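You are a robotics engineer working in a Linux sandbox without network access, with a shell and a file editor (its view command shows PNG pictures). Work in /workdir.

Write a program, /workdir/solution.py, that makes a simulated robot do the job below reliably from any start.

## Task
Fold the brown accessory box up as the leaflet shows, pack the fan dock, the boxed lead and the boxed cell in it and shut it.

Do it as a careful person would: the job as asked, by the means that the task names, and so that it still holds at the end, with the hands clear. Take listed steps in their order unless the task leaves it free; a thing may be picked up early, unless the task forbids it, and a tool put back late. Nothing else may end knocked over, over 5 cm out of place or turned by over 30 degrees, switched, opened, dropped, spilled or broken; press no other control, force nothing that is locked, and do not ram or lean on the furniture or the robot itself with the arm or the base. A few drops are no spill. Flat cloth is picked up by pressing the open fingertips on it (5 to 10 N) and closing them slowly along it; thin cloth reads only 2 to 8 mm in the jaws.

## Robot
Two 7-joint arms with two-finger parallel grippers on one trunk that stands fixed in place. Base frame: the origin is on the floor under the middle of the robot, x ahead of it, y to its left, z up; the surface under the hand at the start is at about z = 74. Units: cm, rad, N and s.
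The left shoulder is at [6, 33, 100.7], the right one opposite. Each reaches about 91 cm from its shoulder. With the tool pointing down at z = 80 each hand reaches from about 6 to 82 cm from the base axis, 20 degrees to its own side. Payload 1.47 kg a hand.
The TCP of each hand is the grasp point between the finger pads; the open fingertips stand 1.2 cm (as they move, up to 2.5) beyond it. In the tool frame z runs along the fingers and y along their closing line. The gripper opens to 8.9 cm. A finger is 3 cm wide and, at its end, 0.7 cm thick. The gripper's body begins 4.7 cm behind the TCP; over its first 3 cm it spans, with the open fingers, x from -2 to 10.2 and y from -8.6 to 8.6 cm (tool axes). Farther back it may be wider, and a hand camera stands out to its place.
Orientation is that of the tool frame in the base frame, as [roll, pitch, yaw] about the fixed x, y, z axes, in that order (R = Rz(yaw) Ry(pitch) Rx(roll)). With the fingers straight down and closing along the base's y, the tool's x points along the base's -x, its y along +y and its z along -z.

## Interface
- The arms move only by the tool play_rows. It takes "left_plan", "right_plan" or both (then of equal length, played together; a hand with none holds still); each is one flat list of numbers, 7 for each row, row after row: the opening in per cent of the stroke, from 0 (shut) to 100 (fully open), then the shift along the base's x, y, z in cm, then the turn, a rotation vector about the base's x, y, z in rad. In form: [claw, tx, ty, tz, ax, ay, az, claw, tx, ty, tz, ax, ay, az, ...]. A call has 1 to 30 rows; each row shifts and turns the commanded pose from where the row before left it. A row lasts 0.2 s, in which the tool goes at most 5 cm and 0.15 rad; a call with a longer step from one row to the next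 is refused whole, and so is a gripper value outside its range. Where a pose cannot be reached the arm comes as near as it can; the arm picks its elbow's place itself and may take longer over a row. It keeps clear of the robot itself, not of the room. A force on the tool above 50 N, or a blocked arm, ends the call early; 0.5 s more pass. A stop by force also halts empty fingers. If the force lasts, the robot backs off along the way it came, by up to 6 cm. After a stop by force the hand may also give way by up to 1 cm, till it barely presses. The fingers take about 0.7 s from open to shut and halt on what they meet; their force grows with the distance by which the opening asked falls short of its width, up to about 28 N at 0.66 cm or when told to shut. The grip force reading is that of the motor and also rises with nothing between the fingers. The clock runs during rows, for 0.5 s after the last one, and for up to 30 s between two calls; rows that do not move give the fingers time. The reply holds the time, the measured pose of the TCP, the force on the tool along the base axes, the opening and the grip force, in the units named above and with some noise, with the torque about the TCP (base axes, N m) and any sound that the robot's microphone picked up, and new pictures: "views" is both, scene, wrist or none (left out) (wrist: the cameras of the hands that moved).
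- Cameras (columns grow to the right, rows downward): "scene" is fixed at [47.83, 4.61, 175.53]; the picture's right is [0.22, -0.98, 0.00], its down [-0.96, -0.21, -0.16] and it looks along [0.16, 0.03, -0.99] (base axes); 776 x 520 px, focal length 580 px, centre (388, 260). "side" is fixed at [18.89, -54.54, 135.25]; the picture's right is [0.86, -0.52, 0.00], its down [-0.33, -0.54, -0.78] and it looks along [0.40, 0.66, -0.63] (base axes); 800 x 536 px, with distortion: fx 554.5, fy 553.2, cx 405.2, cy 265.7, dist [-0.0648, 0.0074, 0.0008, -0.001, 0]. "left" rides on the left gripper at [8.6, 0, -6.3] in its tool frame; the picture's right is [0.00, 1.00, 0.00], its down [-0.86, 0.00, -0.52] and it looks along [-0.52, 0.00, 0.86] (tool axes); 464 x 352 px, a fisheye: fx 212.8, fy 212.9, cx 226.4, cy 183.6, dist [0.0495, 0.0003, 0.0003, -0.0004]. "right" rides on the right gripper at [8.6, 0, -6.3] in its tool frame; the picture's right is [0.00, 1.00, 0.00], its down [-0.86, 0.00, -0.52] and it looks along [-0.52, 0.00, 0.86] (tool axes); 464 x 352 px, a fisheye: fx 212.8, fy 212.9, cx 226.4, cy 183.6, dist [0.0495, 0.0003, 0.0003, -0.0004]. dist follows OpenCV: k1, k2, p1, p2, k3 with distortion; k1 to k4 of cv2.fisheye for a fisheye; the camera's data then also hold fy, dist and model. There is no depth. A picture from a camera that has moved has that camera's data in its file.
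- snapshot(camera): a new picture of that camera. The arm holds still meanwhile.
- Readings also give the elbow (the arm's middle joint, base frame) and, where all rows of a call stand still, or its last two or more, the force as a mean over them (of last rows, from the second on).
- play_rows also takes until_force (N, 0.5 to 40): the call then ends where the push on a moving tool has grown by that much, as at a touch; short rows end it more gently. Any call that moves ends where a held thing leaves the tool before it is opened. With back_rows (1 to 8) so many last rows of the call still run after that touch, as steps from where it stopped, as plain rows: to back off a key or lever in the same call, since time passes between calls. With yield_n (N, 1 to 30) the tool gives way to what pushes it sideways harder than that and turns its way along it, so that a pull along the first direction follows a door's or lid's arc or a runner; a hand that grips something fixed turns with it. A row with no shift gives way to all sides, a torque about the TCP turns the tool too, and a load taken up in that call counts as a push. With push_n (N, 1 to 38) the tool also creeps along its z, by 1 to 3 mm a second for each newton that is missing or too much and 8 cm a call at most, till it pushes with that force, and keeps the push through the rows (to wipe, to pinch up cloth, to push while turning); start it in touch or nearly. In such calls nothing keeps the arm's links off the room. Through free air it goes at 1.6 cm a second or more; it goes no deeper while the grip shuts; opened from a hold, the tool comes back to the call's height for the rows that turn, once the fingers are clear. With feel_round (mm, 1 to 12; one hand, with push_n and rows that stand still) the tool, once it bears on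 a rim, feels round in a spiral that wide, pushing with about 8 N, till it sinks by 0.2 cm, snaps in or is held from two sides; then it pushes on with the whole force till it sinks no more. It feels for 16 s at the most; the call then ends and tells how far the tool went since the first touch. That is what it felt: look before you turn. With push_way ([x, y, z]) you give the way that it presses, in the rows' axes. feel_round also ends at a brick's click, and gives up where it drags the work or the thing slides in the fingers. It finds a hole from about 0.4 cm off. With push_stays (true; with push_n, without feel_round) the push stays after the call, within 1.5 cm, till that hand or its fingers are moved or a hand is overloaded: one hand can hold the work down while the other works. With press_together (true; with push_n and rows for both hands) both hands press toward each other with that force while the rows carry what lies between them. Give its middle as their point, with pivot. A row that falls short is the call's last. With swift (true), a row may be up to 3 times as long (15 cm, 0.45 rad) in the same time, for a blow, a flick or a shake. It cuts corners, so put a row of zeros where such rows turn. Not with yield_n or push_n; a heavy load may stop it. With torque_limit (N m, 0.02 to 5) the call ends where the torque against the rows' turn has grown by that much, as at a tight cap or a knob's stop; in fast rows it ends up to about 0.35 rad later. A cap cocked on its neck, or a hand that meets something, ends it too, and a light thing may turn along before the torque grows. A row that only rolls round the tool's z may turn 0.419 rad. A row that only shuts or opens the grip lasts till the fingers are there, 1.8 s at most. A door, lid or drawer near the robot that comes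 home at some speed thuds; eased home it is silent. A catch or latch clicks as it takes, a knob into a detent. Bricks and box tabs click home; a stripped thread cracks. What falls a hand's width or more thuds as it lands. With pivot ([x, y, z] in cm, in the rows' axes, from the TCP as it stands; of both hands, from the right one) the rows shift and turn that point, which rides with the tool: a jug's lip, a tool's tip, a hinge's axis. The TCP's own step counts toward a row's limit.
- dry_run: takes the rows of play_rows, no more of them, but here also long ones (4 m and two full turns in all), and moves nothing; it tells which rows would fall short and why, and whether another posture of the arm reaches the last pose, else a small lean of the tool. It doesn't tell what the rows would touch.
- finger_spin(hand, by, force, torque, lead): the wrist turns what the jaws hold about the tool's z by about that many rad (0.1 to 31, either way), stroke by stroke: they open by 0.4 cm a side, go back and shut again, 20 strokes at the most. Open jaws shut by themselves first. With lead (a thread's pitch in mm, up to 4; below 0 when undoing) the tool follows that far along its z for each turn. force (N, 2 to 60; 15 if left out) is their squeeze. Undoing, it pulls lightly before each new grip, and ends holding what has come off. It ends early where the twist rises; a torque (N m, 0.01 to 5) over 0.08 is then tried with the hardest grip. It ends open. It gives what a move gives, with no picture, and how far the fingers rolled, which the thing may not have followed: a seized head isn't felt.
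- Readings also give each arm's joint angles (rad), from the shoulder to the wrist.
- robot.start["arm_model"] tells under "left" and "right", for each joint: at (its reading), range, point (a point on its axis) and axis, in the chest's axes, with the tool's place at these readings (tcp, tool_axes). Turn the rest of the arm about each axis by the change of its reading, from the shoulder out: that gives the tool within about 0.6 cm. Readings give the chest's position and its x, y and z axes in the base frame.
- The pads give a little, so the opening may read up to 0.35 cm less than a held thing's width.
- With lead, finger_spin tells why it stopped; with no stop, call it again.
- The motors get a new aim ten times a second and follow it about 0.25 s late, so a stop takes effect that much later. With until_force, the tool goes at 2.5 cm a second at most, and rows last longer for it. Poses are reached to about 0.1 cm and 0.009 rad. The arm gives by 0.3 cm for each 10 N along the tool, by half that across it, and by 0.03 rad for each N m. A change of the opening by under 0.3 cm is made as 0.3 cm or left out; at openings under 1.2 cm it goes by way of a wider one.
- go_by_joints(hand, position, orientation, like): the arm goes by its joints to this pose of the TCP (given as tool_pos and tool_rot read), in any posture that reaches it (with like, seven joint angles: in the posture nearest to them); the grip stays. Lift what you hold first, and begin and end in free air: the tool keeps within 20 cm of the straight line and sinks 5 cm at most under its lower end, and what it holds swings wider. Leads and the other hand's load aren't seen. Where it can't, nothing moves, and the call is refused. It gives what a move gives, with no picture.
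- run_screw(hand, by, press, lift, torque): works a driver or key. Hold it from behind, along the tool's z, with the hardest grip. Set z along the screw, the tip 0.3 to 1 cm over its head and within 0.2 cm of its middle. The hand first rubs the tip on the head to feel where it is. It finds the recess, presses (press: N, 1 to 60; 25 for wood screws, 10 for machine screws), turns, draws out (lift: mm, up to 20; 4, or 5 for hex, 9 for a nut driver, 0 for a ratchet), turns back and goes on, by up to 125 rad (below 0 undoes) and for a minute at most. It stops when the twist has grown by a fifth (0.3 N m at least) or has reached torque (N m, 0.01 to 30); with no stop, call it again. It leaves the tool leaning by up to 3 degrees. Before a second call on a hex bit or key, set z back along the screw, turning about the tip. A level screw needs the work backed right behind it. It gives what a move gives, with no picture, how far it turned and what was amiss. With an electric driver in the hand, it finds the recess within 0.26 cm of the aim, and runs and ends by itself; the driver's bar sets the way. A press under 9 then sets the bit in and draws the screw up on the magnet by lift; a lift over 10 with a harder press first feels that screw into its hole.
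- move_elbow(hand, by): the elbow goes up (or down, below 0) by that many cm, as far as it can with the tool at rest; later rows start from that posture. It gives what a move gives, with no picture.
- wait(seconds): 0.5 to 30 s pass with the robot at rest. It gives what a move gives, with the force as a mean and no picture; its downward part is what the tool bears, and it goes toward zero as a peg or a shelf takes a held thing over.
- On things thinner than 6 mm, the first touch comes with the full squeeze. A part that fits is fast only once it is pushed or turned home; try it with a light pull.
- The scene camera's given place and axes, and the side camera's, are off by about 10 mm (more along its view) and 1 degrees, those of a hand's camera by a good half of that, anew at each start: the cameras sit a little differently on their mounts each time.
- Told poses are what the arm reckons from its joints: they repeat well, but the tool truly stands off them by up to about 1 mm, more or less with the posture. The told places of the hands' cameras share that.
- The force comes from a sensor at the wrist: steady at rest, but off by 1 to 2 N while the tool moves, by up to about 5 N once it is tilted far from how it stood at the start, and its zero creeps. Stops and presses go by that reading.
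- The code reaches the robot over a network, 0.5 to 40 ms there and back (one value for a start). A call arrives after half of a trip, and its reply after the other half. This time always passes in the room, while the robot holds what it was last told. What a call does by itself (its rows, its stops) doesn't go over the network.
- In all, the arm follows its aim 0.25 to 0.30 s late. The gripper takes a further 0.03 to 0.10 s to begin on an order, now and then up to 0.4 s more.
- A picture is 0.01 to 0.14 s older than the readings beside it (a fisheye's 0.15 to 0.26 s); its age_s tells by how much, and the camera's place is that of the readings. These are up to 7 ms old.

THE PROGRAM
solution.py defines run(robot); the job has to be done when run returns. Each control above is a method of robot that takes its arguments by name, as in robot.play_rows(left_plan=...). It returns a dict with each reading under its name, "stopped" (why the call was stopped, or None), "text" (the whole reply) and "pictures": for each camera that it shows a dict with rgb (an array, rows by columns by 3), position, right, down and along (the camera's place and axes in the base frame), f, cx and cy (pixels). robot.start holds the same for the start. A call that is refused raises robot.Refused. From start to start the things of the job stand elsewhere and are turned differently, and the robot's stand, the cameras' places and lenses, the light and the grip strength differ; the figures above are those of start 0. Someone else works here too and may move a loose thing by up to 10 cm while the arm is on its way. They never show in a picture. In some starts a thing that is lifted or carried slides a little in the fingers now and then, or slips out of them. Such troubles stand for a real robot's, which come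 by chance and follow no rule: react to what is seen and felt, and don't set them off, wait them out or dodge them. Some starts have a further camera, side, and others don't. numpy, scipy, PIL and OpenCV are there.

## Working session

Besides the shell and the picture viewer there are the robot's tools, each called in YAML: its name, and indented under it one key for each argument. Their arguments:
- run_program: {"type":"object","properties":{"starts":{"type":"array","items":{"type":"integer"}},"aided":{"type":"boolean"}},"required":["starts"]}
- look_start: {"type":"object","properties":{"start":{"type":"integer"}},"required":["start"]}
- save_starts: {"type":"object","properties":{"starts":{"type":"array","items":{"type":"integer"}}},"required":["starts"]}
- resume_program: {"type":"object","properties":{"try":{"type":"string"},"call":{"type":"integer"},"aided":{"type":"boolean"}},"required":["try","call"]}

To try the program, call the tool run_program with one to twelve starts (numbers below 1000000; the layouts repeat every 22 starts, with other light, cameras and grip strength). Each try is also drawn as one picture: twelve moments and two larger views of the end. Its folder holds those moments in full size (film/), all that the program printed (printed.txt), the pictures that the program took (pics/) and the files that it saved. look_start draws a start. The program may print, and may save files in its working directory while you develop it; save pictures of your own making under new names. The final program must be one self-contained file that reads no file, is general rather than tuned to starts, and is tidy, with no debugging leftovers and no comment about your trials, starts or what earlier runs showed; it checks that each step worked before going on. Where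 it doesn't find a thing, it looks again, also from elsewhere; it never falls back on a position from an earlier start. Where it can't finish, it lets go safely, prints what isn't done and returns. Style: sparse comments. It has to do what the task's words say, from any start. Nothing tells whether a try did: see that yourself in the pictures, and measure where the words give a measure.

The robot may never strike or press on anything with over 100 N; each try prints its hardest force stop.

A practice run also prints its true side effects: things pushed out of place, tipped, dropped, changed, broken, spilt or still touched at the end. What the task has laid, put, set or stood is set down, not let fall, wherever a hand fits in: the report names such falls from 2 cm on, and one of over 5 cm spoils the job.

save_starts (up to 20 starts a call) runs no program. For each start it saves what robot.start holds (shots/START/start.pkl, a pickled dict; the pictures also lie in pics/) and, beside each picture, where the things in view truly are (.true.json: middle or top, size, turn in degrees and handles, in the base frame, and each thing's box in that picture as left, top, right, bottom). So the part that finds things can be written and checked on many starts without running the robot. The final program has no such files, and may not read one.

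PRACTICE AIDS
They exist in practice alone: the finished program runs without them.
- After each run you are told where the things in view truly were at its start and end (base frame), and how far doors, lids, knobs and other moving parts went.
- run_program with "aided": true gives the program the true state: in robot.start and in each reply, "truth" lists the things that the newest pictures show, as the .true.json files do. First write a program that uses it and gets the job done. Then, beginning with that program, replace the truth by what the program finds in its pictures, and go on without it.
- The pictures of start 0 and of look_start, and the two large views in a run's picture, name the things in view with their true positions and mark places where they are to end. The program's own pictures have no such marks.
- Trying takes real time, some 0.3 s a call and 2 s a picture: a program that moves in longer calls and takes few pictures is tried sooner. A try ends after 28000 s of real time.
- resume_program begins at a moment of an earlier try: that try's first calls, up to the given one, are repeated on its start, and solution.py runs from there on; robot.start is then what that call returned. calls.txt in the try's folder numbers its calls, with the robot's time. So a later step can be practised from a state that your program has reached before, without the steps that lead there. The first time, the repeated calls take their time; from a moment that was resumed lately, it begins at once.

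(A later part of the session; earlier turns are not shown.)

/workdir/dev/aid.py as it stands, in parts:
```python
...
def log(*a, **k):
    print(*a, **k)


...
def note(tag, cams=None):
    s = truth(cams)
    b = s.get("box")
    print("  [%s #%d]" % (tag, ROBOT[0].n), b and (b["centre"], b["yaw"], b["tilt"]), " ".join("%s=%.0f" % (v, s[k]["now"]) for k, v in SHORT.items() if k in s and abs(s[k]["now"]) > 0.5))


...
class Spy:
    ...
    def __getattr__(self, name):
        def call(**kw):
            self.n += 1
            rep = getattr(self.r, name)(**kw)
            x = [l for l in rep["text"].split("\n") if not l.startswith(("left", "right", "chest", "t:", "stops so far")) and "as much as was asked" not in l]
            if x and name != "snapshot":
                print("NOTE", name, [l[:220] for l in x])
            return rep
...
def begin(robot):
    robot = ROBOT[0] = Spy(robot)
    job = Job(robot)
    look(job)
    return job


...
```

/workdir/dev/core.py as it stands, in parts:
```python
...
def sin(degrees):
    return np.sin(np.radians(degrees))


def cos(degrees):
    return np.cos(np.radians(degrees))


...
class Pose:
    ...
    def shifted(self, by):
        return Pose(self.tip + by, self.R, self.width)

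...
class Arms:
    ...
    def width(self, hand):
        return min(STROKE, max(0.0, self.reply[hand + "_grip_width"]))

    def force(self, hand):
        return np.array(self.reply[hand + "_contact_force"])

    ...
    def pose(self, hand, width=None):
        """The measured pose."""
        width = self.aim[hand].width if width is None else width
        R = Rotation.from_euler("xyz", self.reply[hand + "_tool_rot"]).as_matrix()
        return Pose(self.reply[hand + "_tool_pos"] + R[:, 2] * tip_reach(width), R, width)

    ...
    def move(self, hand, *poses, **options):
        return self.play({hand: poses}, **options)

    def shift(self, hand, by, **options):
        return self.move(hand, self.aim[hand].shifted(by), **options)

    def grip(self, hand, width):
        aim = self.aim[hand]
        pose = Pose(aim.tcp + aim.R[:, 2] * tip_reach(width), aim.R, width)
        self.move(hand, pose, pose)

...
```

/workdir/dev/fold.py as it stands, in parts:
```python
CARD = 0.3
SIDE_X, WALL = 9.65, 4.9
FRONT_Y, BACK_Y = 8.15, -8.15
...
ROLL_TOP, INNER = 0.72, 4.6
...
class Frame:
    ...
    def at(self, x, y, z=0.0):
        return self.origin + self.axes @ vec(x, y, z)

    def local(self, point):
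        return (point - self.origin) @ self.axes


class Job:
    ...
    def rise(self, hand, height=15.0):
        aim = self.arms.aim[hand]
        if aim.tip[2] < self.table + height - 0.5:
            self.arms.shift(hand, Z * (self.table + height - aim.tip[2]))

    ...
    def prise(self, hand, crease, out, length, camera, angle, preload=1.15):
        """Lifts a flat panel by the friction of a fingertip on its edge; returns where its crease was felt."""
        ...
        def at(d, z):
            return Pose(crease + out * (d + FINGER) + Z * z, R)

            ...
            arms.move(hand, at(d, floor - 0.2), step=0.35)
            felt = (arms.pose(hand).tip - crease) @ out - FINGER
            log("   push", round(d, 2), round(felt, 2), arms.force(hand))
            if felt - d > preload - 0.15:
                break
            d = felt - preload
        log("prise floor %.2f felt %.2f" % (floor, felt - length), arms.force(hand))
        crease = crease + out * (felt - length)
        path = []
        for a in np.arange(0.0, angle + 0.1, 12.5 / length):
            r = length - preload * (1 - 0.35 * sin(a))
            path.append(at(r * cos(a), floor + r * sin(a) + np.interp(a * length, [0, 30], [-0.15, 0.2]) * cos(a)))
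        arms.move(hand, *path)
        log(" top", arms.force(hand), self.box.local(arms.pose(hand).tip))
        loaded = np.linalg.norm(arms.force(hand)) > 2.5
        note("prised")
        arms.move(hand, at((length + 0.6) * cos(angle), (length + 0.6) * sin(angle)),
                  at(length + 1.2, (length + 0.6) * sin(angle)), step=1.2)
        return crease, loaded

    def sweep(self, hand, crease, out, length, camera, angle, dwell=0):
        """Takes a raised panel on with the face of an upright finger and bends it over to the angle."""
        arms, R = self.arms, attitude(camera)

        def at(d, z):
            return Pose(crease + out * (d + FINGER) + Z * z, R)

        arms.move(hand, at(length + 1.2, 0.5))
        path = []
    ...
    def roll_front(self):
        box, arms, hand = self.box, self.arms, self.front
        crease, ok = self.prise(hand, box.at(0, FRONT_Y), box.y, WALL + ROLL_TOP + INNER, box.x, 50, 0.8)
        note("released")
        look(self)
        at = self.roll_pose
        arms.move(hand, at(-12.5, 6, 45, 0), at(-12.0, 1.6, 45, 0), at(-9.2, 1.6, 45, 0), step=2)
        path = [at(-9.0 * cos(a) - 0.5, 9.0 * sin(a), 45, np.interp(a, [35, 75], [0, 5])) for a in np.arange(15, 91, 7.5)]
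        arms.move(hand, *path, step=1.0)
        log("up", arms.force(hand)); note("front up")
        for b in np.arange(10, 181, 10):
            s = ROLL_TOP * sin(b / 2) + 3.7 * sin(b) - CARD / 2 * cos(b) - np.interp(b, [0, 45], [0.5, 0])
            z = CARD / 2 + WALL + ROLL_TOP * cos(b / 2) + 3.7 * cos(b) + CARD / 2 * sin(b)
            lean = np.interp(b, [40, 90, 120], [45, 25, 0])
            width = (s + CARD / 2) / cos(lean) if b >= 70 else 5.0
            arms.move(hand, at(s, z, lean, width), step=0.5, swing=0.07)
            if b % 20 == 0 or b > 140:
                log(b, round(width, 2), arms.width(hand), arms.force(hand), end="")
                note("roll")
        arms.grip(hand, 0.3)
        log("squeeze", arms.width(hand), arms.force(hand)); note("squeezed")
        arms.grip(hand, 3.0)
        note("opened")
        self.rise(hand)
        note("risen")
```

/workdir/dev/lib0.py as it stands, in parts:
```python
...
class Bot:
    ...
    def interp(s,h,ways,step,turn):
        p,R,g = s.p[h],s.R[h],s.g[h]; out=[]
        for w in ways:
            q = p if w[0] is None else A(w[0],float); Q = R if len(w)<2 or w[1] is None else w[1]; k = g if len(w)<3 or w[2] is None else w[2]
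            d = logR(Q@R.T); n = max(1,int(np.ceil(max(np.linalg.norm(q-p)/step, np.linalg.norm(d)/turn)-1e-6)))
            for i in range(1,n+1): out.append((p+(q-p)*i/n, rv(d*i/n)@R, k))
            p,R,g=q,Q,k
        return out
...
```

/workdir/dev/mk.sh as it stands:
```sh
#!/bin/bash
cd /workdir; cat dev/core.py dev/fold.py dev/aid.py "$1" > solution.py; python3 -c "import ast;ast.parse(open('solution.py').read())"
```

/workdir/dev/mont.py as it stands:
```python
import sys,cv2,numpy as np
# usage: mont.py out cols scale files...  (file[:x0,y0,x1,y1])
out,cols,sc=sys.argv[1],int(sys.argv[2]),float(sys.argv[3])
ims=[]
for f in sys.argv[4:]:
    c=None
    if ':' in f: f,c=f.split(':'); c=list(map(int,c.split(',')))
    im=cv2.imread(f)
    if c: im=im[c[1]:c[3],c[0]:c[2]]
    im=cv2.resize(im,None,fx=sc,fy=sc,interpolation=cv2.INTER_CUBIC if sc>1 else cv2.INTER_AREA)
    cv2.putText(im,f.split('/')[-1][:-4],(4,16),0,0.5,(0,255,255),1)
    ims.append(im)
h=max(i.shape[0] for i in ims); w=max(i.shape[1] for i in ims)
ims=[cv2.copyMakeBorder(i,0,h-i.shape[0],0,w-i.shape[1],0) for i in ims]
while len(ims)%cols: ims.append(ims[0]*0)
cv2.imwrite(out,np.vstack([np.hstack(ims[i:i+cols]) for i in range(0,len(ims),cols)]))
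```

resume_program:
  try: "020_start15"
  call: 128
  aided: true

```text
start 15: the program ran to its end; ended at 218 s after 26 calls; force stops 0; side effects: ac box is still touched; ac box inner is still touched; picture: runs/021_start15/film.png
truly, at the start (base frame, cm): brown accessory box middle [50.4, 3.4, 74.1], turned -179.0 degrees; fan dock middle [59.9, 38.9, 75.0], turned -147.0 degrees; brown accessory box inside top [50.4, 3.2, 74.3], turned -179.0 degrees; boxed lead middle [33.5, 31.4, 74.9], turned 109.0 degrees; boxed cell middle [57.9, -45.1, 75.0], turned -151.0 degrees; brown accessory box inner wall middle [50.2, 19.5, 74.1], turned to -0.0 degrees (shut 90.0, open 0.0); brown accessory box right lid wing middle [39.6, -17.8, 74.1], turned to 0.0 degrees (shut 90.0, open 0.0); brown accessory box wall top middle [50.3, 16.8, 74.1], turned to -0.0 degrees (shut 90.0, open 0.0); brown accessory box lid middle [50.6, -17.4, 74.1], turned to 0.0 degrees (shut 90.0, open 0.0); brown accessory box right back ear middle [38.4, -7.3, 74.1], turned to 0.0 degrees (shut 90.0, open 0.0); brown accessory box back wall middle [50.5, -7.3, 74.1], turned to -0.0 degrees (shut 90.0, open 0.0); brown accessory box front wall middle [50.3, 14.0, 74.1], turned to -0.0 degrees (shut 90.0, open 0.0); brown accessory box right front ear middle [38.2, 14.0, 74.1], turned to -0.0 degrees (shut 90.0, open 0.0); brown accessory box lid flap middle [50.7, -27.0, 74.1], turned to 0.0 degrees (shut 90.0, open 0.0); brown accessory box left lid wing middle [61.7, -17.5, 74.1], turned to 0.0 degrees (shut 90.0, open 0.0); brown accessory box right side middle [38.3, 3.2, 74.1], turned to 0.0 degrees (shut 90.0, open 0.0)
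truly, at the end (base frame, cm): brown accessory box middle [51.3, 3.9, 74.1], turned -179.0 degrees; fan dock middle [59.9, 38.9, 75.0], turned -147.0 degrees; brown accessory box inside top [51.3, 3.7, 74.3], turned -179.0 degrees; boxed lead middle [33.5, 31.4, 74.9], turned 109.0 degrees; boxed cell middle [57.9, -45.1, 75.0], turned -151.0 degrees; brown accessory box inner wall middle [51.0, 20.0, 74.7], turned to 2.8 degrees (shut 90.0, open 0.0); brown accessory box wall top middle [51.1, 17.3, 74.4], turned to 3.0 degrees (shut 90.0, open 0.0); brown accessory box back wall middle [51.4, -6.7, 74.2], turned to 0.3 degrees (shut 90.0, open 0.0); brown accessory box left back ear middle [58.8, -4.3, 77.0], turned to 79.3 degrees (shut 90.0, open 0.0); brown accessory box right back ear middle [43.9, -4.5, 77.1], turned to 79.8 degrees (shut 90.0, open 0.0); brown accessory box front wall middle [51.1, 14.5, 74.2], turned to 2.1 degrees (shut 90.0, open 0.0); brown accessory box left side middle [61.3, 4.0, 76.6], turned to 80.3 degrees (shut 90.0, open 0.0); brown accessory box right side middle [41.2, 3.8, 76.6], turned to 79.2 degrees (shut 90.0, open 0.0); brown accessory box left front ear middle [58.4, 12.3, 77.1], turned to 81.4 degrees (shut 90.0, open 0.0); brown accessory box right front ear middle [43.9, 12.1, 77.1], turned to 80.5 degrees (shut 90.0, open 0.0); brown accessory box lid middle [51.5, -16.8, 74.2], turned to -0.3 degrees (shut 90.0, open 0.0)
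truly, parts that move: brown accessory box inner wall turns from 90 (shut) to 0 (open) degrees: -0 at the start, -0 to 2.8 on the way, 2.8 at the end; brown accessory box right lid wing turns from 90 (shut) to 0 (open) degrees: 0 at the start, 0 to 0 on the way, 0 at the end; brown accessory box wall top turns from 90 (shut) to 0 (open) degrees: -0 at the start, -0 to 3 on the way, 3 at the end; brown accessory box lid turns from 90 (shut) to 0 (open) degrees: 0 at the start, -0.3 to 0 on the way, -0.3 at the end; brown accessory box right back ear turns from 90 (shut) to 0 (open) degrees: 0 at the start, 0 to 79.9 on the way, 79.8 at the end; brown accessory box back wall turns from 90 (shut) to 0 (open) degrees: -0 at the start, -0 to 0.3 on the way, 0.3 at the end; brown accessory box front wall turns from 90 (shut) to 0 (open) degrees: -0 at the start, -0 to 2.1 on the way, 2.1 at the end; brown accessory box right front ear turns from 90 (shut) to 0 (open) degrees: -0 at the start, -0 to 80.6 on the way, 80.5 at the end
[-1.9 12.   5.5] [ 0.08 19.    0.02] [-6.  -8.4 28.2]  [lift #4] ([51.2, 3.9, 74.1], -179.0, 0) nS=79 fS=80 nFE=81 fFE=81 nBE=80 fBE=79
[ 0.8 11.1  2.5] [ 0.08 18.99  0.02] [-6.1 -8.8 28.6]  [lift #6] ([51.2, 3.9, 74.1], -179.0, 0) nS=79 fS=80 nFE=81 fFE=81 nBE=80 fBE=79
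[ 1.4 10.7  0.3] [ 0.07 18.98  0.02] [-6.3 -8.7 28.6]  [lift #8] ([51.2, 3.9, 74.1], -179.0, 0) nS=79 fS=80 nFE=81 fFE=81 nBE=80 fBE=79
[ 1.9 10.7 -0.2] [ 0.09 18.94  0.13] [-6.3 -8.7 28.6]  [lift #10] ([51.3, 3.9, 74.1], -179.0, 0) nS=79 fS=80 nFE=81 fFE=81 nBE=80 fBE=79
[ 1.7 10.8 -0.2] [ 0.07 18.96  0.2 ] [-6.1 -8.7 28.7]  [lift #12] ([51.3, 3.9, 74.1], -179.0, 0) nS=79 fS=80 nFE=81 fFE=81 nBE=80 fBE=79 WT=1 IW=1
[ 1.9 10.8 -0.3] [ 0.07 18.95  0.28] [-6.1 -8.8 28.5]  [lift #14] ([51.3, 3.9, 74.1], -179.0, 0) nS=79 fS=80 nFE=81 fFE=81 nBE=80 fBE=79 FW=1 WT=1 IW=1
[ 1.7 11.1  0.1] [ 0.05 18.94  0.42] [-6.1 -8.7 28.8]  [lift #16] ([51.3, 3.9, 74.1], -179.0, 0) nS=79 fS=80 nFE=81 fFE=81 nBE=80 fBE=79 FW=1 WT=2 IW=2
[ 1.9 10.8 -0.2] [ 0.05 18.93  0.49] [-6.  -8.7 28.6]  [lift #18] ([51.3, 3.9, 74.1], -179.0, 0) nS=79 fS=80 nFE=81 fFE=81 nBE=80 fBE=79 FW=1 WT=2 IW=2
[ 1.9 11.   0. ] [ 0.06 18.92  0.57] [-5.8 -8.8 28.6]  [lift #20] ([51.3, 3.9, 74.1], -179.0, 0) nS=79 fS=80 nFE=80 fFE=81 nBE=80 fBE=79 FW=1 WT=2 IW=2
[ 2.3 11.   0. ] [ 0.05 18.92  0.69] [-6.1 -8.9 28.6]  [lift #22] ([51.3, 3.9, 74.1], -179.0, 0) nS=79 fS=80 nFE=80 fFE=81 nBE=80 fBE=79 FW=2 WT=3 IW=2
[1.1 9.9 0.1] [ 0.06 18.92  0.78] [-5.6 -8.7 28.1]  [lift #24] ([51.3, 3.9, 74.1], -179.0, 0) nS=79 fS=80 nFE=80 fFE=81 nBE=80 fBE=79 FW=2 WT=3 IW=2
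[0.7 9.9 0.2] [ 0.06 18.93  0.87] [-5.9 -8.8 28.5]  [lift #26] ([51.3, 3.9, 74.1], -179.0, 0) nS=79 fS=80 nFE=80 fFE=81 nBE=80 fBE=79 FW=2 WT=3 IW=3
```

```bash
cd /workdir; cat > dev/m2.py <<'E'
def run(robot):
    j=begin(robot); arms=j.arms
    L=10.2; pre=0.8
    def P(a):
        r=L-pre*(1-0.35*sin(a))
        return j.box.y*r*cos(a)+Z*(r*sin(a)+np.interp(a*L,[0,30],[-0.15,0.2])*cos(a))
    p0=arms.aim['left']
    for k in range(10):
        arms.move('left',*[p0.shifted(P(a)-P(0)) for a in np.arange(1,5)*1.2+k*4.8])
        log(arms.force('left'),j.box.local(arms.pose('left').tip),end='')
        note('lift',['right'])
E
dev/mk.sh dev/m2.py
```

```text
(no output)
```

resume_program:
  try: "020_start15"
  call: 128
  aided: true

```text
start 15: the program ran to its end; ended at 223 s after 22 calls; force stops 0; side effects: ac box is still touched; picture: runs/022_start15/film.png
truly, at the start (base frame, cm): brown accessory box middle [50.4, 3.4, 74.1], turned -179.0 degrees; fan dock middle [59.9, 38.9, 75.0], turned -147.0 degrees; brown accessory box inside top [50.4, 3.2, 74.3], turned -179.0 degrees; boxed lead middle [33.5, 31.4, 74.9], turned 109.0 degrees; boxed cell middle [57.9, -45.1, 75.0], turned -151.0 degrees; brown accessory box inner wall middle [50.2, 19.5, 74.1], turned to -0.0 degrees (shut 90.0, open 0.0); brown accessory box right lid wing middle [39.6, -17.8, 74.1], turned to 0.0 degrees (shut 90.0, open 0.0); brown accessory box wall top middle [50.3, 16.8, 74.1], turned to -0.0 degrees (shut 90.0, open 0.0); brown accessory box lid middle [50.6, -17.4, 74.1], turned to 0.0 degrees (shut 90.0, open 0.0); brown accessory box right back ear middle [38.4, -7.3, 74.1], turned to 0.0 degrees (shut 90.0, open 0.0); brown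 accessory box back wall middle [50.5, -7.3, 74.1], turned to -0.0 degrees (shut 90.0, open 0.0); brown accessory box front wall middle [50.3, 14.0, 74.1], turned to -0.0 degrees (shut 90.0, open 0.0); brown accessory box right front ear middle [38.2, 14.0, 74.1], turned to -0.0 degrees (shut 90.0, open 0.0); brown accessory box lid flap middle [50.7, -27.0, 74.1], turned to 0.0 degrees (shut 90.0, open 0.0); brown accessory box left lid wing middle [61.7, -17.5, 74.1], turned to 0.0 degrees (shut 90.0, open 0.0); brown accessory box right side middle [38.3, 3.2, 74.1], turned to 0.0 degrees (shut 90.0, open 0.0)
truly, at the end (base frame, cm): brown accessory box middle [51.3, 3.9, 74.1], turned -179.0 degrees; fan dock middle [59.9, 38.9, 75.0], turned -147.0 degrees; brown accessory box inside top [51.3, 3.8, 74.3], turned -179.0 degrees; boxed lead middle [33.5, 31.4, 74.9], turned 109.0 degrees; boxed cell middle [57.9, -45.1, 75.0], turned -151.0 degrees; brown accessory box back wall middle [51.4, -6.7, 74.2], turned to 0.3 degrees (shut 90.0, open 0.0); brown accessory box left back ear middle [58.8, -4.3, 77.0], turned to 79.3 degrees (shut 90.0, open 0.0); brown accessory box right back ear middle [43.9, -4.5, 77.1], turned to 79.8 degrees (shut 90.0, open 0.0); brown accessory box inner wall middle [51.1, 20.1, 74.2], turned to -0.8 degrees (shut 90.0, open 0.0); brown accessory box wall top middle [51.1, 17.3, 74.2], turned to -0.8 degrees (shut 90.0, open 0.0); brown accessory box front wall middle [51.1, 14.6, 74.2], turned to 0.8 degrees (shut 90.0, open 0.0); brown accessory box left side middle [61.3, 4.1, 76.6], turned to 80.3 degrees (shut 90.0, open 0.0); brown accessory box right side middle [41.2, 3.8, 76.6], turned to 79.2 degrees (shut 90.0, open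 0.0); brown accessory box right front ear middle [43.9, 12.1, 77.1], turned to 80.5 degrees (shut 90.0, open 0.0); brown accessory box left front ear middle [58.4, 12.3, 77.1], turned to 81.4 degrees (shut 90.0, open 0.0); brown accessory box lid middle [51.6, -16.8, 74.2], turned to -0.3 degrees (shut 90.0, open 0.0)
truly, parts that move: brown accessory box inner wall turns from 90 (shut) to 0 (open) degrees: -0 at the start, -0.8 to 12.5 on the way, -0.8 at the end; brown accessory box right lid wing turns from 90 (shut) to 0 (open) degrees: 0 at the start, 0 to 0 on the way, 0 at the end; brown accessory box wall top turns from 90 (shut) to 0 (open) degrees: -0 at the start, -0.8 to 13.7 on the way, -0.8 at the end; brown accessory box lid turns from 90 (shut) to 0 (open) degrees: 0 at the start, -0.3 to 0 on the way, -0.3 at the end; brown accessory box right back ear turns from 90 (shut) to 0 (open) degrees: 0 at the start, 0 to 79.8 on the way, 79.8 at the end; brown accessory box back wall turns from 90 (shut) to 0 (open) degrees: -0 at the start, -0 to 0.3 on the way, 0.3 at the end; brown accessory box front wall turns from 90 (shut) to 0 (open) degrees: -0 at the start, -0 to 14.9 on the way, 0.8 at the end; brown accessory box right front ear turns from 90 (shut) to 0 (open) degrees: -0 at the start, -0 to 80.6 on the way, 80.5 at the end
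[ 1.8 10.6  0.5] [ 0.07 18.91  0.84]  [lift #4] ([51.2, 3.9, 74.1], -179.0, 0) nS=79 fS=80 nFE=81 fFE=81 nBE=80 fBE=79 FW=2 WT=3 IW=3
[0.8 9.2 0.4] [ 0.07 18.79  1.69]  [lift #6] ([51.2, 3.9, 74.1], -179.0, 0) nS=79 fS=80 nFE=81 fFE=81 nBE=80 fBE=79 FW=4 WT=6 IW=5
[0.  9.3 1.3] [ 0.08 18.54  2.5 ]  [lift #8] ([51.3, 3.9, 74.1], -179.0, 0) nS=79 fS=80 nFE=81 fFE=81 nBE=80 fBE=79 FW=6 WT=8 IW=8
[0.7 8.5 1.8] [ 0.07 18.26  3.29]  [lift #10] ([51.3, 3.9, 74.1], -179.0, 0) nS=79 fS=80 nFE=81 fFE=81 nBE=80 fBE=79 FW=9 WT=10 IW=9
[1.3 7.  1. ] [ 0.06 17.95  4.03]  [lift #12] ([51.3, 3.9, 74.1], -179.0, 0) nS=79 fS=80 nFE=80 fFE=81 nBE=80 fBE=79 FW=12 WT=12 IW=11
[0.7 6.6 1.1] [ 0.04 17.54  4.71]  [lift #14] ([51.3, 3.9, 74.1], -179.0, 0) nS=79 fS=80 nFE=80 fFE=81 nBE=80 fBE=79 FW=15 WT=14 IW=12
[-0.2  0.1 -0.5] [-0.1  16.74  5.42]  [lift #16] ([51.3, 3.9, 74.1], -179.0, 0) nS=79 fS=80 nFE=80 fFE=81 nBE=80 fBE=79 FW=1 WT=-1 IW=-1
[ 0.  -0.1 -0.6] [ 0.01 16.31  6.09]  [lift #18] ([51.3, 3.9, 74.1], -179.0, 0) nS=79 fS=80 nFE=80 fFE=81 nBE=80 fBE=79 FW=1 WT=-1 IW=-1
[-0.1  0.1 -0.4] [-0.07 15.79  6.7 ]  [lift #20] ([51.3, 3.9, 74.1], -179.0, 0) nS=79 fS=80 nFE=80 fFE=81 nBE=80 fBE=79 FW=1 WT=-1 IW=-1
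[ 0.   0.3 -0.4] [-0.01 15.17  7.23]  [lift #22] ([51.3, 3.9, 74.1], -179.0, 0) nS=79 fS=80 nFE=80 fFE=81 nBE=80 fBE=79 FW=1 WT=-1 IW=-1
```

```bash
cd /workdir
python3 - <<'E'
s=open('dev/fold.py').read()
s=s.replace("self.prise(hand, box.at(0, FRONT_Y), box.y, WALL + ROLL_TOP + INNER, box.x, 50, 0.8)","self.prise(hand, box.at(0, FRONT_Y + WALL), box.y, ROLL_TOP + INNER, box.x, 70)")
open('dev/fold.py','w').write(s)
E
cat > dev/m2.py <<'E'
def run(robot):
    j=begin(robot)
    j.roll_front()
    note('end',['side','scene','left','right'])
E
dev/mk.sh dev/m2.py
```

```text
(no output)
```

resume_program:
  try: "020_start15"
  call: 121
  aided: true

```text
start 15: the program ran to its end; ended at 255 s after 74 calls; force stops 0; side effects: ac box is still touched; picture: runs/023_start15/film.png
truly, at the start (base frame, cm): brown accessory box middle [50.4, 3.4, 74.1], turned -179.0 degrees; fan dock middle [59.9, 38.9, 75.0], turned -147.0 degrees; brown accessory box inside top [50.4, 3.2, 74.3], turned -179.0 degrees; boxed lead middle [33.5, 31.4, 74.9], turned 109.0 degrees; boxed cell middle [57.9, -45.1, 75.0], turned -151.0 degrees; brown accessory box inner wall middle [50.2, 19.5, 74.1], turned to -0.0 degrees (shut 90.0, open 0.0); brown accessory box right lid wing middle [39.6, -17.8, 74.1], turned to 0.0 degrees (shut 90.0, open 0.0); brown accessory box wall top middle [50.3, 16.8, 74.1], turned to -0.0 degrees (shut 90.0, open 0.0); brown accessory box lid middle [50.6, -17.4, 74.1], turned to 0.0 degrees (shut 90.0, open 0.0); brown accessory box right back ear middle [38.4, -7.3, 74.1], turned to 0.0 degrees (shut 90.0, open 0.0); brown accessory box back wall middle [50.5, -7.3, 74.1], turned to -0.0 degrees (shut 90.0,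 open 0.0); brown accessory box front wall middle [50.3, 14.0, 74.1], turned to -0.0 degrees (shut 90.0, open 0.0); brown accessory box right front ear middle [38.2, 14.0, 74.1], turned to -0.0 degrees (shut 90.0, open 0.0); brown accessory box lid flap middle [50.7, -27.0, 74.1], turned to 0.0 degrees (shut 90.0, open 0.0); brown accessory box left lid wing middle [61.7, -17.5, 74.1], turned to 0.0 degrees (shut 90.0, open 0.0); brown accessory box right side middle [38.3, 3.2, 74.1], turned to 0.0 degrees (shut 90.0, open 0.0)
truly, at the end (base frame, cm): brown accessory box middle [51.4, 4.0, 74.1], turned -179.0 degrees; fan dock middle [59.9, 38.9, 75.0], turned -147.0 degrees; brown accessory box inside top [51.4, 3.8, 74.3], turned -179.0 degrees; boxed lead middle [33.5, 31.4, 74.9], turned 109.0 degrees; boxed cell middle [57.9, -45.1, 75.0], turned -151.0 degrees; brown accessory box back wall middle [51.5, -6.6, 74.2], turned to 0.3 degrees (shut 90.0, open 0.0); brown accessory box left back ear middle [58.9, -4.2, 77.0], turned to 79.2 degrees (shut 90.0, open 0.0); brown accessory box right back ear middle [44.1, -4.4, 77.0], turned to 79.8 degrees (shut 90.0, open 0.0); brown accessory box left side middle [61.4, 4.1, 76.6], turned to 80.6 degrees (shut 90.0, open 0.0); brown accessory box right side middle [41.3, 3.9, 76.6], turned to 79.7 degrees (shut 90.0, open 0.0); brown accessory box inner wall middle [51.2, 13.1, 79.7], turned to 69.8 degrees (shut 90.0, open 0.0); brown accessory box front wall middle [51.2, 13.7, 76.1], turned to 51.7 degrees (shut 90.0, open 0.0); brown accessory box wall top middle [51.2, 15.2, 78.4], turned to 33.6 degrees (shut 90.0, open 0.0); brown accessory box left front ear middle [58.4, 12.4, 77.0], turned to 81.5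 degrees (shut 90.0, open 0.0); brown accessory box right front ear middle [44.0, 12.2, 77.1], turned to 80.6 degrees (shut 90.0, open 0.0); brown accessory box lid middle [51.7, -16.7, 74.2], turned to -0.3 degrees (shut 90.0, open 0.0)
truly, parts that move: brown accessory box inner wall turns from 90 (shut) to 0 (open) degrees: -0 at the start, -0 to 120.5 on the way, 69.8 at the end; brown accessory box right lid wing turns from 90 (shut) to 0 (open) degrees: 0 at the start, 0 to 0 on the way, 0 at the end; brown accessory box wall top turns from 90 (shut) to 0 (open) degrees: -0 at the start, -0 to 60.1 on the way, 33.6 at the end; brown accessory box lid turns from 90 (shut) to 0 (open) degrees: 0 at the start, -0.3 to 0 on the way, -0.3 at the end; brown accessory box right back ear turns from 90 (shut) to 0 (open) degrees: 0 at the start, 0 to 79.9 on the way, 79.8 at the end; brown accessory box back wall turns from 90 (shut) to 0 (open) degrees: -0 at the start, -0 to 0.3 on the way, 0.3 at the end; brown accessory box front wall turns from 90 (shut) to 0 (open) degrees: -0 at the start, -0.1 to 91.9 on the way, 51.7 at the end; brown accessory box right front ear turns from 90 (shut) to 0 (open) degrees: -0 at the start, -0 to 104.8 on the way, 80.6 at the end
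8 15.2  5.4]
 top [-2.5  9.1 11.1] [ 0.12 15.96  4.79]
  [prised #12] ([51.3, 3.9, 74.1], -179.0, 0) nS=79 fS=80 nFE=81 fFE=81 nBE=80 fBE=79 WT=52 IW=15
  [released #15] ([51.3, 3.9, 74.1], -179.0, 0) nS=79 fS=80 nFE=80 fFE=81 nBE=80 fBE=79 WT=22 IW=1
up [2.5 2.6 1.8]
  [front up #21] ([51.3, 3.9, 74.1], -179.0, 0) nS=79 fS=80 nFE=80 fFE=81 nBE=80 fBE=79 FW=51 WT=52 IW=13
20 5.0 5.08 [1.6 2.3 1.1]  [roll #25] ([51.3, 3.9, 74.1], -179.0, 0) nS=78 fS=79 nFE=83 fFE=83 nBE=80 fBE=79 FW=65 WT=47 IW=11
40 5.0 5.08 [2.7 1.9 3. ]  [roll #29] ([51.3, 3.9, 74.1], -179.0, 0) nS=77 fS=79 nFE=86 fFE=86 nBE=80 fBE=79 FW=78 WT=48 IW=11
60 5.0 5.11 [2.3 0.8 3. ]  [roll #33] ([51.3, 3.9, 74.1], -179.0, 0) nS=78 fS=79 nFE=93 fFE=92 nBE=80 fBE=79 FW=84 WT=51 IW=13
80 4.84 4.72 [1.6 0.3 5.5]  [roll #37] ([51.3, 3.9, 74.1], -179.0, 0) nS=81 fS=82 nFE=104 fFE=102 nBE=80 fBE=79 FW=92 WT=55 IW=15
100 4.56 4.68 [0.2 0.4 6.3]  [roll #41] ([51.3, 4.0, 74.1], -179.0, 0) nS=84 fS=84 nFE=105 fFE=103 nBE=80 fBE=79 FW=92 WT=57 IW=31
120 4.05 4.18 [-2.2  1.9  9.5]  [roll #45] ([51.3, 4.0, 74.1], -179.0, 0) nS=86 fS=85 nFE=101 fFE=99 nBE=80 fBE=79 FW=91 WT=45 IW=66
NOTE play_rows ['stopped in row 2 (left hand): the held thing left the tool; the commanded pose is now the measured one']
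NOTE play_rows ['stopped in row 3 (left hand): the held thing left the tool; the commanded pose is now the measured one']
140 3.32 3.49 [2.  0.9 0.2]  [roll #49] ([51.3, 4.0, 74.1], -179.0, 0) nS=86 fS=86 nFE=91 fFE=91 nBE=80 fBE=79 FW=89 WT=54 IW=83
150 2.83 2.95 [-0.3 -0.2  3.9]  [roll #52] ([51.3, 4.0, 74.1], -179.0, 0) nS=86 fS=86 nFE=89 fFE=89 nBE=80 fBE=79 FW=88 WT=51 IW=88
160 2.27 2.41 [-1.4  2.7  7.3]  [roll #55] ([51.3, 4.0, 74.1], -179.0, 0) nS=86 fS=86 nFE=90 fFE=90 nBE=80 fBE=79 FW=89 WT=51 IW=104
170 1.66 1.76 [-1.2  2.2  6.5]  [roll #58] ([51.3, 4.0, 74.1], -179.0, 0) nS=87 fS=87 nFE=90 fFE=90 nBE=80 fBE=79 FW=89 WT=56 IW=110
180 1.02 1.01 [-1.2  3.4  6.2]  [roll #61] ([51.3, 4.0, 74.1], -179.0, 0) nS=88 fS=88 nFE=90 fFE=90 nBE=80 fBE=79 FW=90 WT=58 IW=120
squeeze 0.94 [-1.4  3.3  5.9]
  [squeezed #64] ([51.3, 4.0, 74.1], -179.0, 0) nS=88 fS=88 nFE=90 fFE=90 nBE=80 fBE=79 FW=90 WT=60 IW=119
  [opened #67] ([51.3, 4.0, 74.1], -179.0, 0) nS=88 fS=88 nFE=90 fFE=90 nBE=80 fBE=79 FW=89 WT=51 IW=110
  [risen #70] ([51.4, 4.0, 74.1], -179.0, 0) nS=80 fS=81 nFE=81 fFE=82 nBE=80 fBE=79 FW=52 WT=34 IW=70
  [end #74] ([51.4, 4.0, 74.1], -179.0, 0) nS=80 fS=81 nFE=81 fFE=82 nBE=80 fBE=79 FW=52 WT=34 IW=70
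```

```bash
cd /workdir; cat > dev/m2.py <<'E'
def run(robot):
    j=begin(robot); arms=j.arms
    arms.aim['left']=arms.pose('left',0.3)
    log(j.box.local(arms.pose('left',0.94).tip))
    for k in range(5):
        arms.shift('left',-0.3*Z)
        log(arms.force('left'),arms.width('left'),j.box.local(arms.pose('left',0.94).tip),end='')
        note('down',['right'])
    arms.grip('left',3)
    note('open')
    j.rise('left')
    note('end',['side','scene','left','right'])
E
dev/mk.sh dev/m2.py
```

```text
(no output)
```

resume_program:
  try: "023_start15"
  call: 185
  aided: true

```text
start 15: the program ran to its end; ended at 258 s after 20 calls; force stops 0; side effects: ac box is still touched; picture: runs/024_start15/film.png
truly, at the start (base frame, cm): brown accessory box middle [50.4, 3.4, 74.1], turned -179.0 degrees; fan dock middle [59.9, 38.9, 75.0], turned -147.0 degrees; brown accessory box inside top [50.4, 3.2, 74.3], turned -179.0 degrees; boxed lead middle [33.5, 31.4, 74.9], turned 109.0 degrees; boxed cell middle [57.9, -45.1, 75.0], turned -151.0 degrees; brown accessory box inner wall middle [50.2, 19.5, 74.1], turned to -0.0 degrees (shut 90.0, open 0.0); brown accessory box right lid wing middle [39.6, -17.8, 74.1], turned to 0.0 degrees (shut 90.0, open 0.0); brown accessory box wall top middle [50.3, 16.8, 74.1], turned to -0.0 degrees (shut 90.0, open 0.0); brown accessory box lid middle [50.6, -17.4, 74.1], turned to 0.0 degrees (shut 90.0, open 0.0); brown accessory box right back ear middle [38.4, -7.3, 74.1], turned to 0.0 degrees (shut 90.0, open 0.0); brown accessory box back wall middle [50.5, -7.3, 74.1], turned to -0.0 degrees (shut 90.0, open 0.0); brown accessory box front wall middle [50.3, 14.0, 74.1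], turned to -0.0 degrees (shut 90.0, open 0.0); brown accessory box right front ear middle [38.2, 14.0, 74.1], turned to -0.0 degrees (shut 90.0, open 0.0); brown accessory box lid flap middle [50.7, -27.0, 74.1], turned to 0.0 degrees (shut 90.0, open 0.0); brown accessory box left lid wing middle [61.7, -17.5, 74.1], turned to 0.0 degrees (shut 90.0, open 0.0); brown accessory box right side middle [38.3, 3.2, 74.1], turned to 0.0 degrees (shut 90.0, open 0.0)
truly, at the end (base frame, cm): brown accessory box middle [51.4, 4.0, 74.1], turned -179.0 degrees; fan dock middle [59.9, 38.9, 75.0], turned -147.0 degrees; brown accessory box inside top [51.4, 3.8, 74.3], turned -179.0 degrees; boxed lead middle [33.5, 31.4, 74.9], turned 109.0 degrees; boxed cell middle [57.9, -45.1, 75.0], turned -151.0 degrees; brown accessory box back wall middle [51.5, -6.6, 74.2], turned to 0.4 degrees (shut 90.0, open 0.0); brown accessory box left back ear middle [58.9, -4.2, 77.0], turned to 79.2 degrees (shut 90.0, open 0.0); brown accessory box right back ear middle [44.1, -4.4, 77.0], turned to 79.8 degrees (shut 90.0, open 0.0); brown accessory box left side middle [61.4, 4.1, 76.6], turned to 80.6 degrees (shut 90.0, open 0.0); brown accessory box right side middle [41.3, 3.9, 76.6], turned to 79.7 degrees (shut 90.0, open 0.0); brown accessory box inner wall middle [51.2, 13.0, 79.7], turned to 70.3 degrees (shut 90.0, open 0.0); brown accessory box wall top middle [51.2, 15.2, 78.4], turned to 34.0 degrees (shut 90.0, open 0.0); brown accessory box front wall middle [51.2, 13.7, 76.1], turned to 51.7 degrees (shut 90.0, open 0.0); brown accessory box left front ear middle [58.4, 12.4, 77.0], turned to 81.5 degrees (shut 90.0, open 0.0); brown accessory box right front ear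 middle [44.0, 12.2, 77.1], turned to 80.6 degrees (shut 90.0, open 0.0); brown accessory box lid middle [51.7, -16.7, 74.2], turned to -0.4 degrees (shut 90.0, open 0.0)
truly, parts that move: brown accessory box inner wall turns from 90 (shut) to 0 (open) degrees: -0 at the start, -0 to 120.5 on the way, 70.3 at the end; brown accessory box right lid wing turns from 90 (shut) to 0 (open) degrees: 0 at the start, 0 to 0 on the way, 0 at the end; brown accessory box wall top turns from 90 (shut) to 0 (open) degrees: -0 at the start, -0 to 60.5 on the way, 34 at the end; brown accessory box lid turns from 90 (shut) to 0 (open) degrees: 0 at the start, -0.4 to 0 on the way, -0.4 at the end; brown accessory box right back ear turns from 90 (shut) to 0 (open) degrees: 0 at the start, 0 to 79.9 on the way, 79.8 at the end; brown accessory box back wall turns from 90 (shut) to 0 (open) degrees: -0 at the start, -0 to 0.4 on the way, 0.4 at the end; brown accessory box front wall turns from 90 (shut) to 0 (open) degrees: -0 at the start, -0.1 to 91.9 on the way, 51.7 at the end; brown accessory box right front ear turns from 90 (shut) to 0 (open) degrees: -0 at the start, -0 to 104.8 on the way, 80.6 at the end
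[0.09 7.78 1.61]
[-3.4  4.1  9.9] 0.94 [0.16 7.81 1.52]  [down #4] ([51.3, 4.0, 74.1], -179.0, 0) nS=88 fS=88 nFE=90 fFE=90 nBE=80 fBE=79 FW=90 WT=60 IW=119
[-1.9  3.4 10.6] 0.94 [0.19 7.8  1.3 ]  [down #6] ([51.4, 4.0, 74.1], -179.0, 0) nS=88 fS=88 nFE=90 fFE=90 nBE=80 fBE=79 FW=90 WT=60 IW=119
[-1.4  4.5 10.6] 0.94 [0.23 7.79 1.02]  [down #8] ([51.4, 4.0, 74.1], -179.0, 0) nS=88 fS=88 nFE=90 fFE=90 nBE=80 fBE=79 FW=90 WT=60 IW=119
[-1.3  4.3 11. ] 0.94 [0.26 7.82 0.67]  [down #10] ([51.4, 4.0, 74.1], -179.0, 0) nS=88 fS=88 nFE=90 fFE=90 nBE=80 fBE=79 FW=90 WT=60 IW=119
[-1.7  4.6 10.9] 0.94 [0.31 7.81 0.47]  [down #12] ([51.4, 4.0, 74.1], -179.0, 0) nS=88 fS=88 nFE=90 fFE=90 nBE=80 fBE=79 FW=90 WT=60 IW=119
  [open #15] ([51.4, 4.0, 74.1], -179.0, 0) nS=88 fS=88 nFE=90 fFE=90 nBE=80 fBE=79 FW=90 WT=54 IW=115
  [end #20] ([51.4, 4.0, 74.1], -179.0, 0) nS=80 fS=81 nFE=81 fFE=82 nBE=80 fBE=79 FW=52 WT=34 IW=70
```

```bash
cd /workdir; ls runs/024_start15/pics | tr '\n' ' '; ls runs/024_start15/film | tr '\n' ' '
```

```text
217_right.json 217_right.png 218_left.json 218_left.png 219_right.json 219_right.png 221_right.json 221_right.png 223_right.json 223_right.png 225_right.json 225_right.png 227_right.json 227_right.png 229_right.json 229_right.png 231_left.json 231_left.png 232_right.json 232_right.png 235_side.json 235_side.png 236_scene.json 236_scene.png 237_left.json 237_left.png 238_right.json 238_right.png 00_197s.png 01_208s.png 02_208s.png 03_220s.png 04_232s.png 05_232s.png 06_244s.png 07_244s.png 08_258s.png 09_258s.png 10_258s.png 11_258s.png 
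```

```bash
cd /workdir; R=runs/024_start15/pics; python3 dev/mont.py tmp/a.png 2 1.5 $R/229_right.png $R/231_left.png $R/238_right.png $R/235_side.png:200,120,664,472
```

```text
(no output)
```

View /workdir/tmp/a.png

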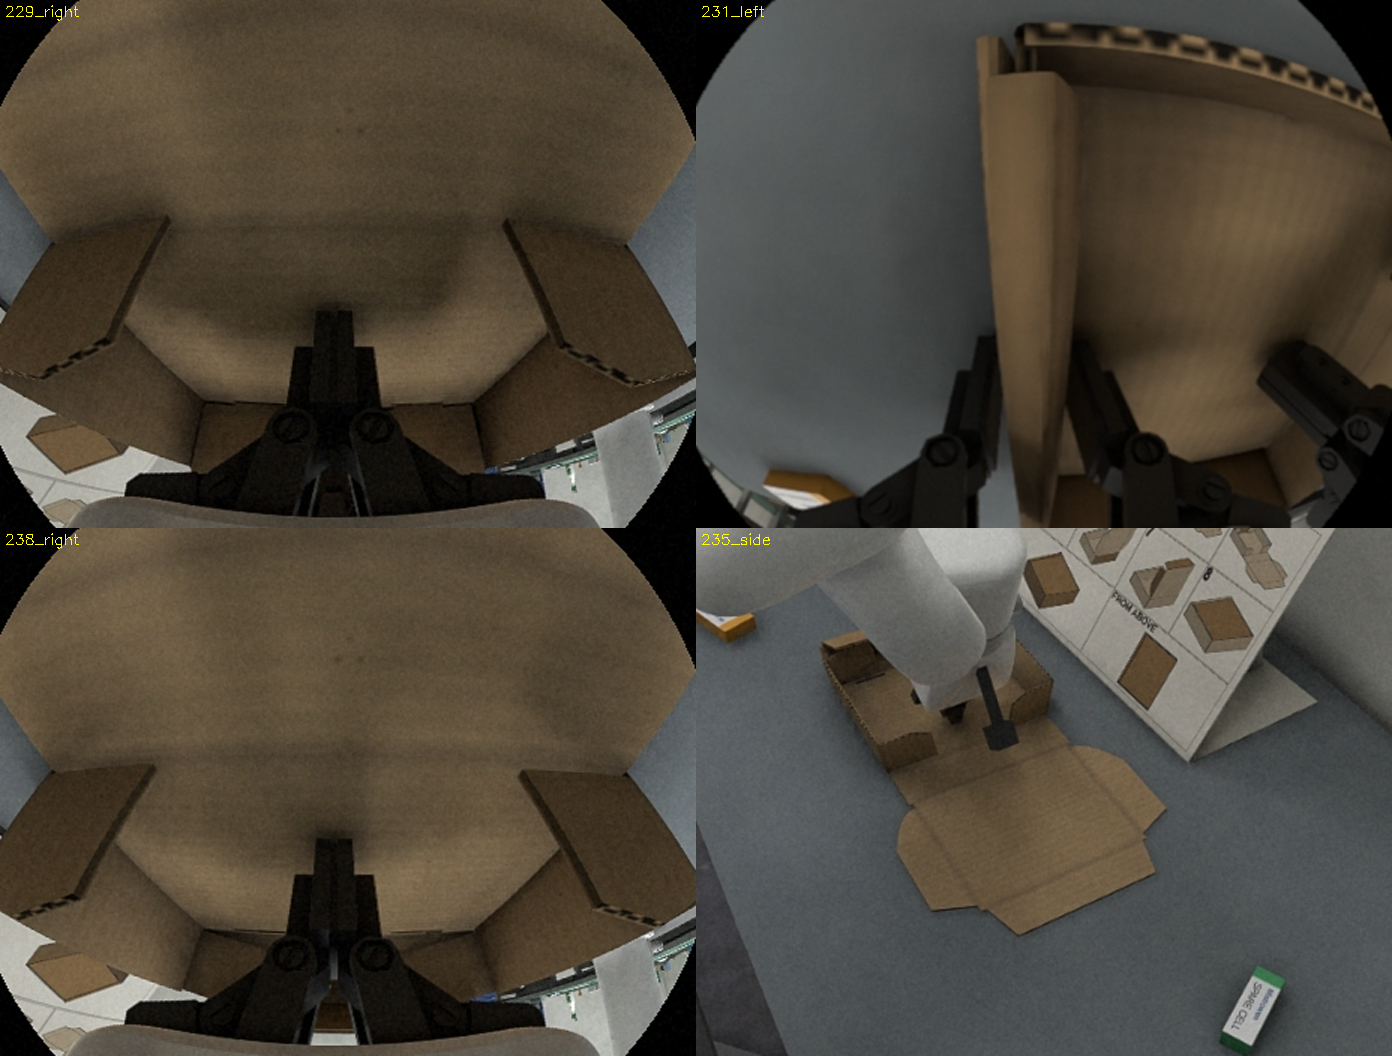

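```bash
cd /workdir; python3 - <<'E'
s=open('dev/fold.py').read()
a=s.index('        for b in np.arange(10, 181, 10):')
s=s[:a]+'''        path = []
        for b in np.arange(10, 71, 10):
            s = ROLL_TOP * sin(b / 2) + 3.7 * sin(b) - CARD / 2 * cos(b) - np.interp(b, [0, 45], [0.5, 0])
            z = CARD / 2 + WALL + ROLL_TOP * cos(b / 2) + 3.7 * cos(b) + CARD / 2 * sin(b)
            path.append(at(s, z, 45, 5.0))
        arms.move(hand, *path, step=0.5, swing=0.07)
        note("over")
        for s, z, lean in [(3.2, 6.3, 25), (2.4, 5.8, 10), (2.0, 5.3, 0), (2.0, 4.8, 0), (2.0, 4.3, 0), (2.0, 3.5, 0), (2.0, 2.5, 0), (2.0, 1.5, 0)]:
            arms.move(hand, at(s, z, lean, (s + 0.3) / cos(lean) + 0.05 * lean), step=0.4, swing=0.07)
            log(s, z, arms.width(hand), arms.force(hand), end="")
            note("roll", ["right"])
        arms.move(hand, at(1.4, 1.5, 0, 1.6), step=0.2)
        note("closer", ["right"])
        arms.move(hand, at(0.55, 1.5, 0, 0.4), step=0.2)
        log("squeeze", arms.width(hand), arms.force(hand)); note("squeezed")
        arms.grip(hand, 3.0)
        note("opened")
        self.rise(hand)
        note("risen")
'''
open('dev/fold.py','w').write(s)
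s=open('dev/aid.py').read()
s=s.replace('''print("NOTE", name, [l[:220] for l in x])''','''print("NOTE", name, [l[:150] for l in x], rep.get("stopped"))''')
open('dev/aid.py','w').write(s)
E
cat > dev/m2.py <<'E'
def run(robot):
    j=begin(robot)
    j.roll_front()
E
dev/mk.sh dev/m2.py
```

```text
(no output)
```

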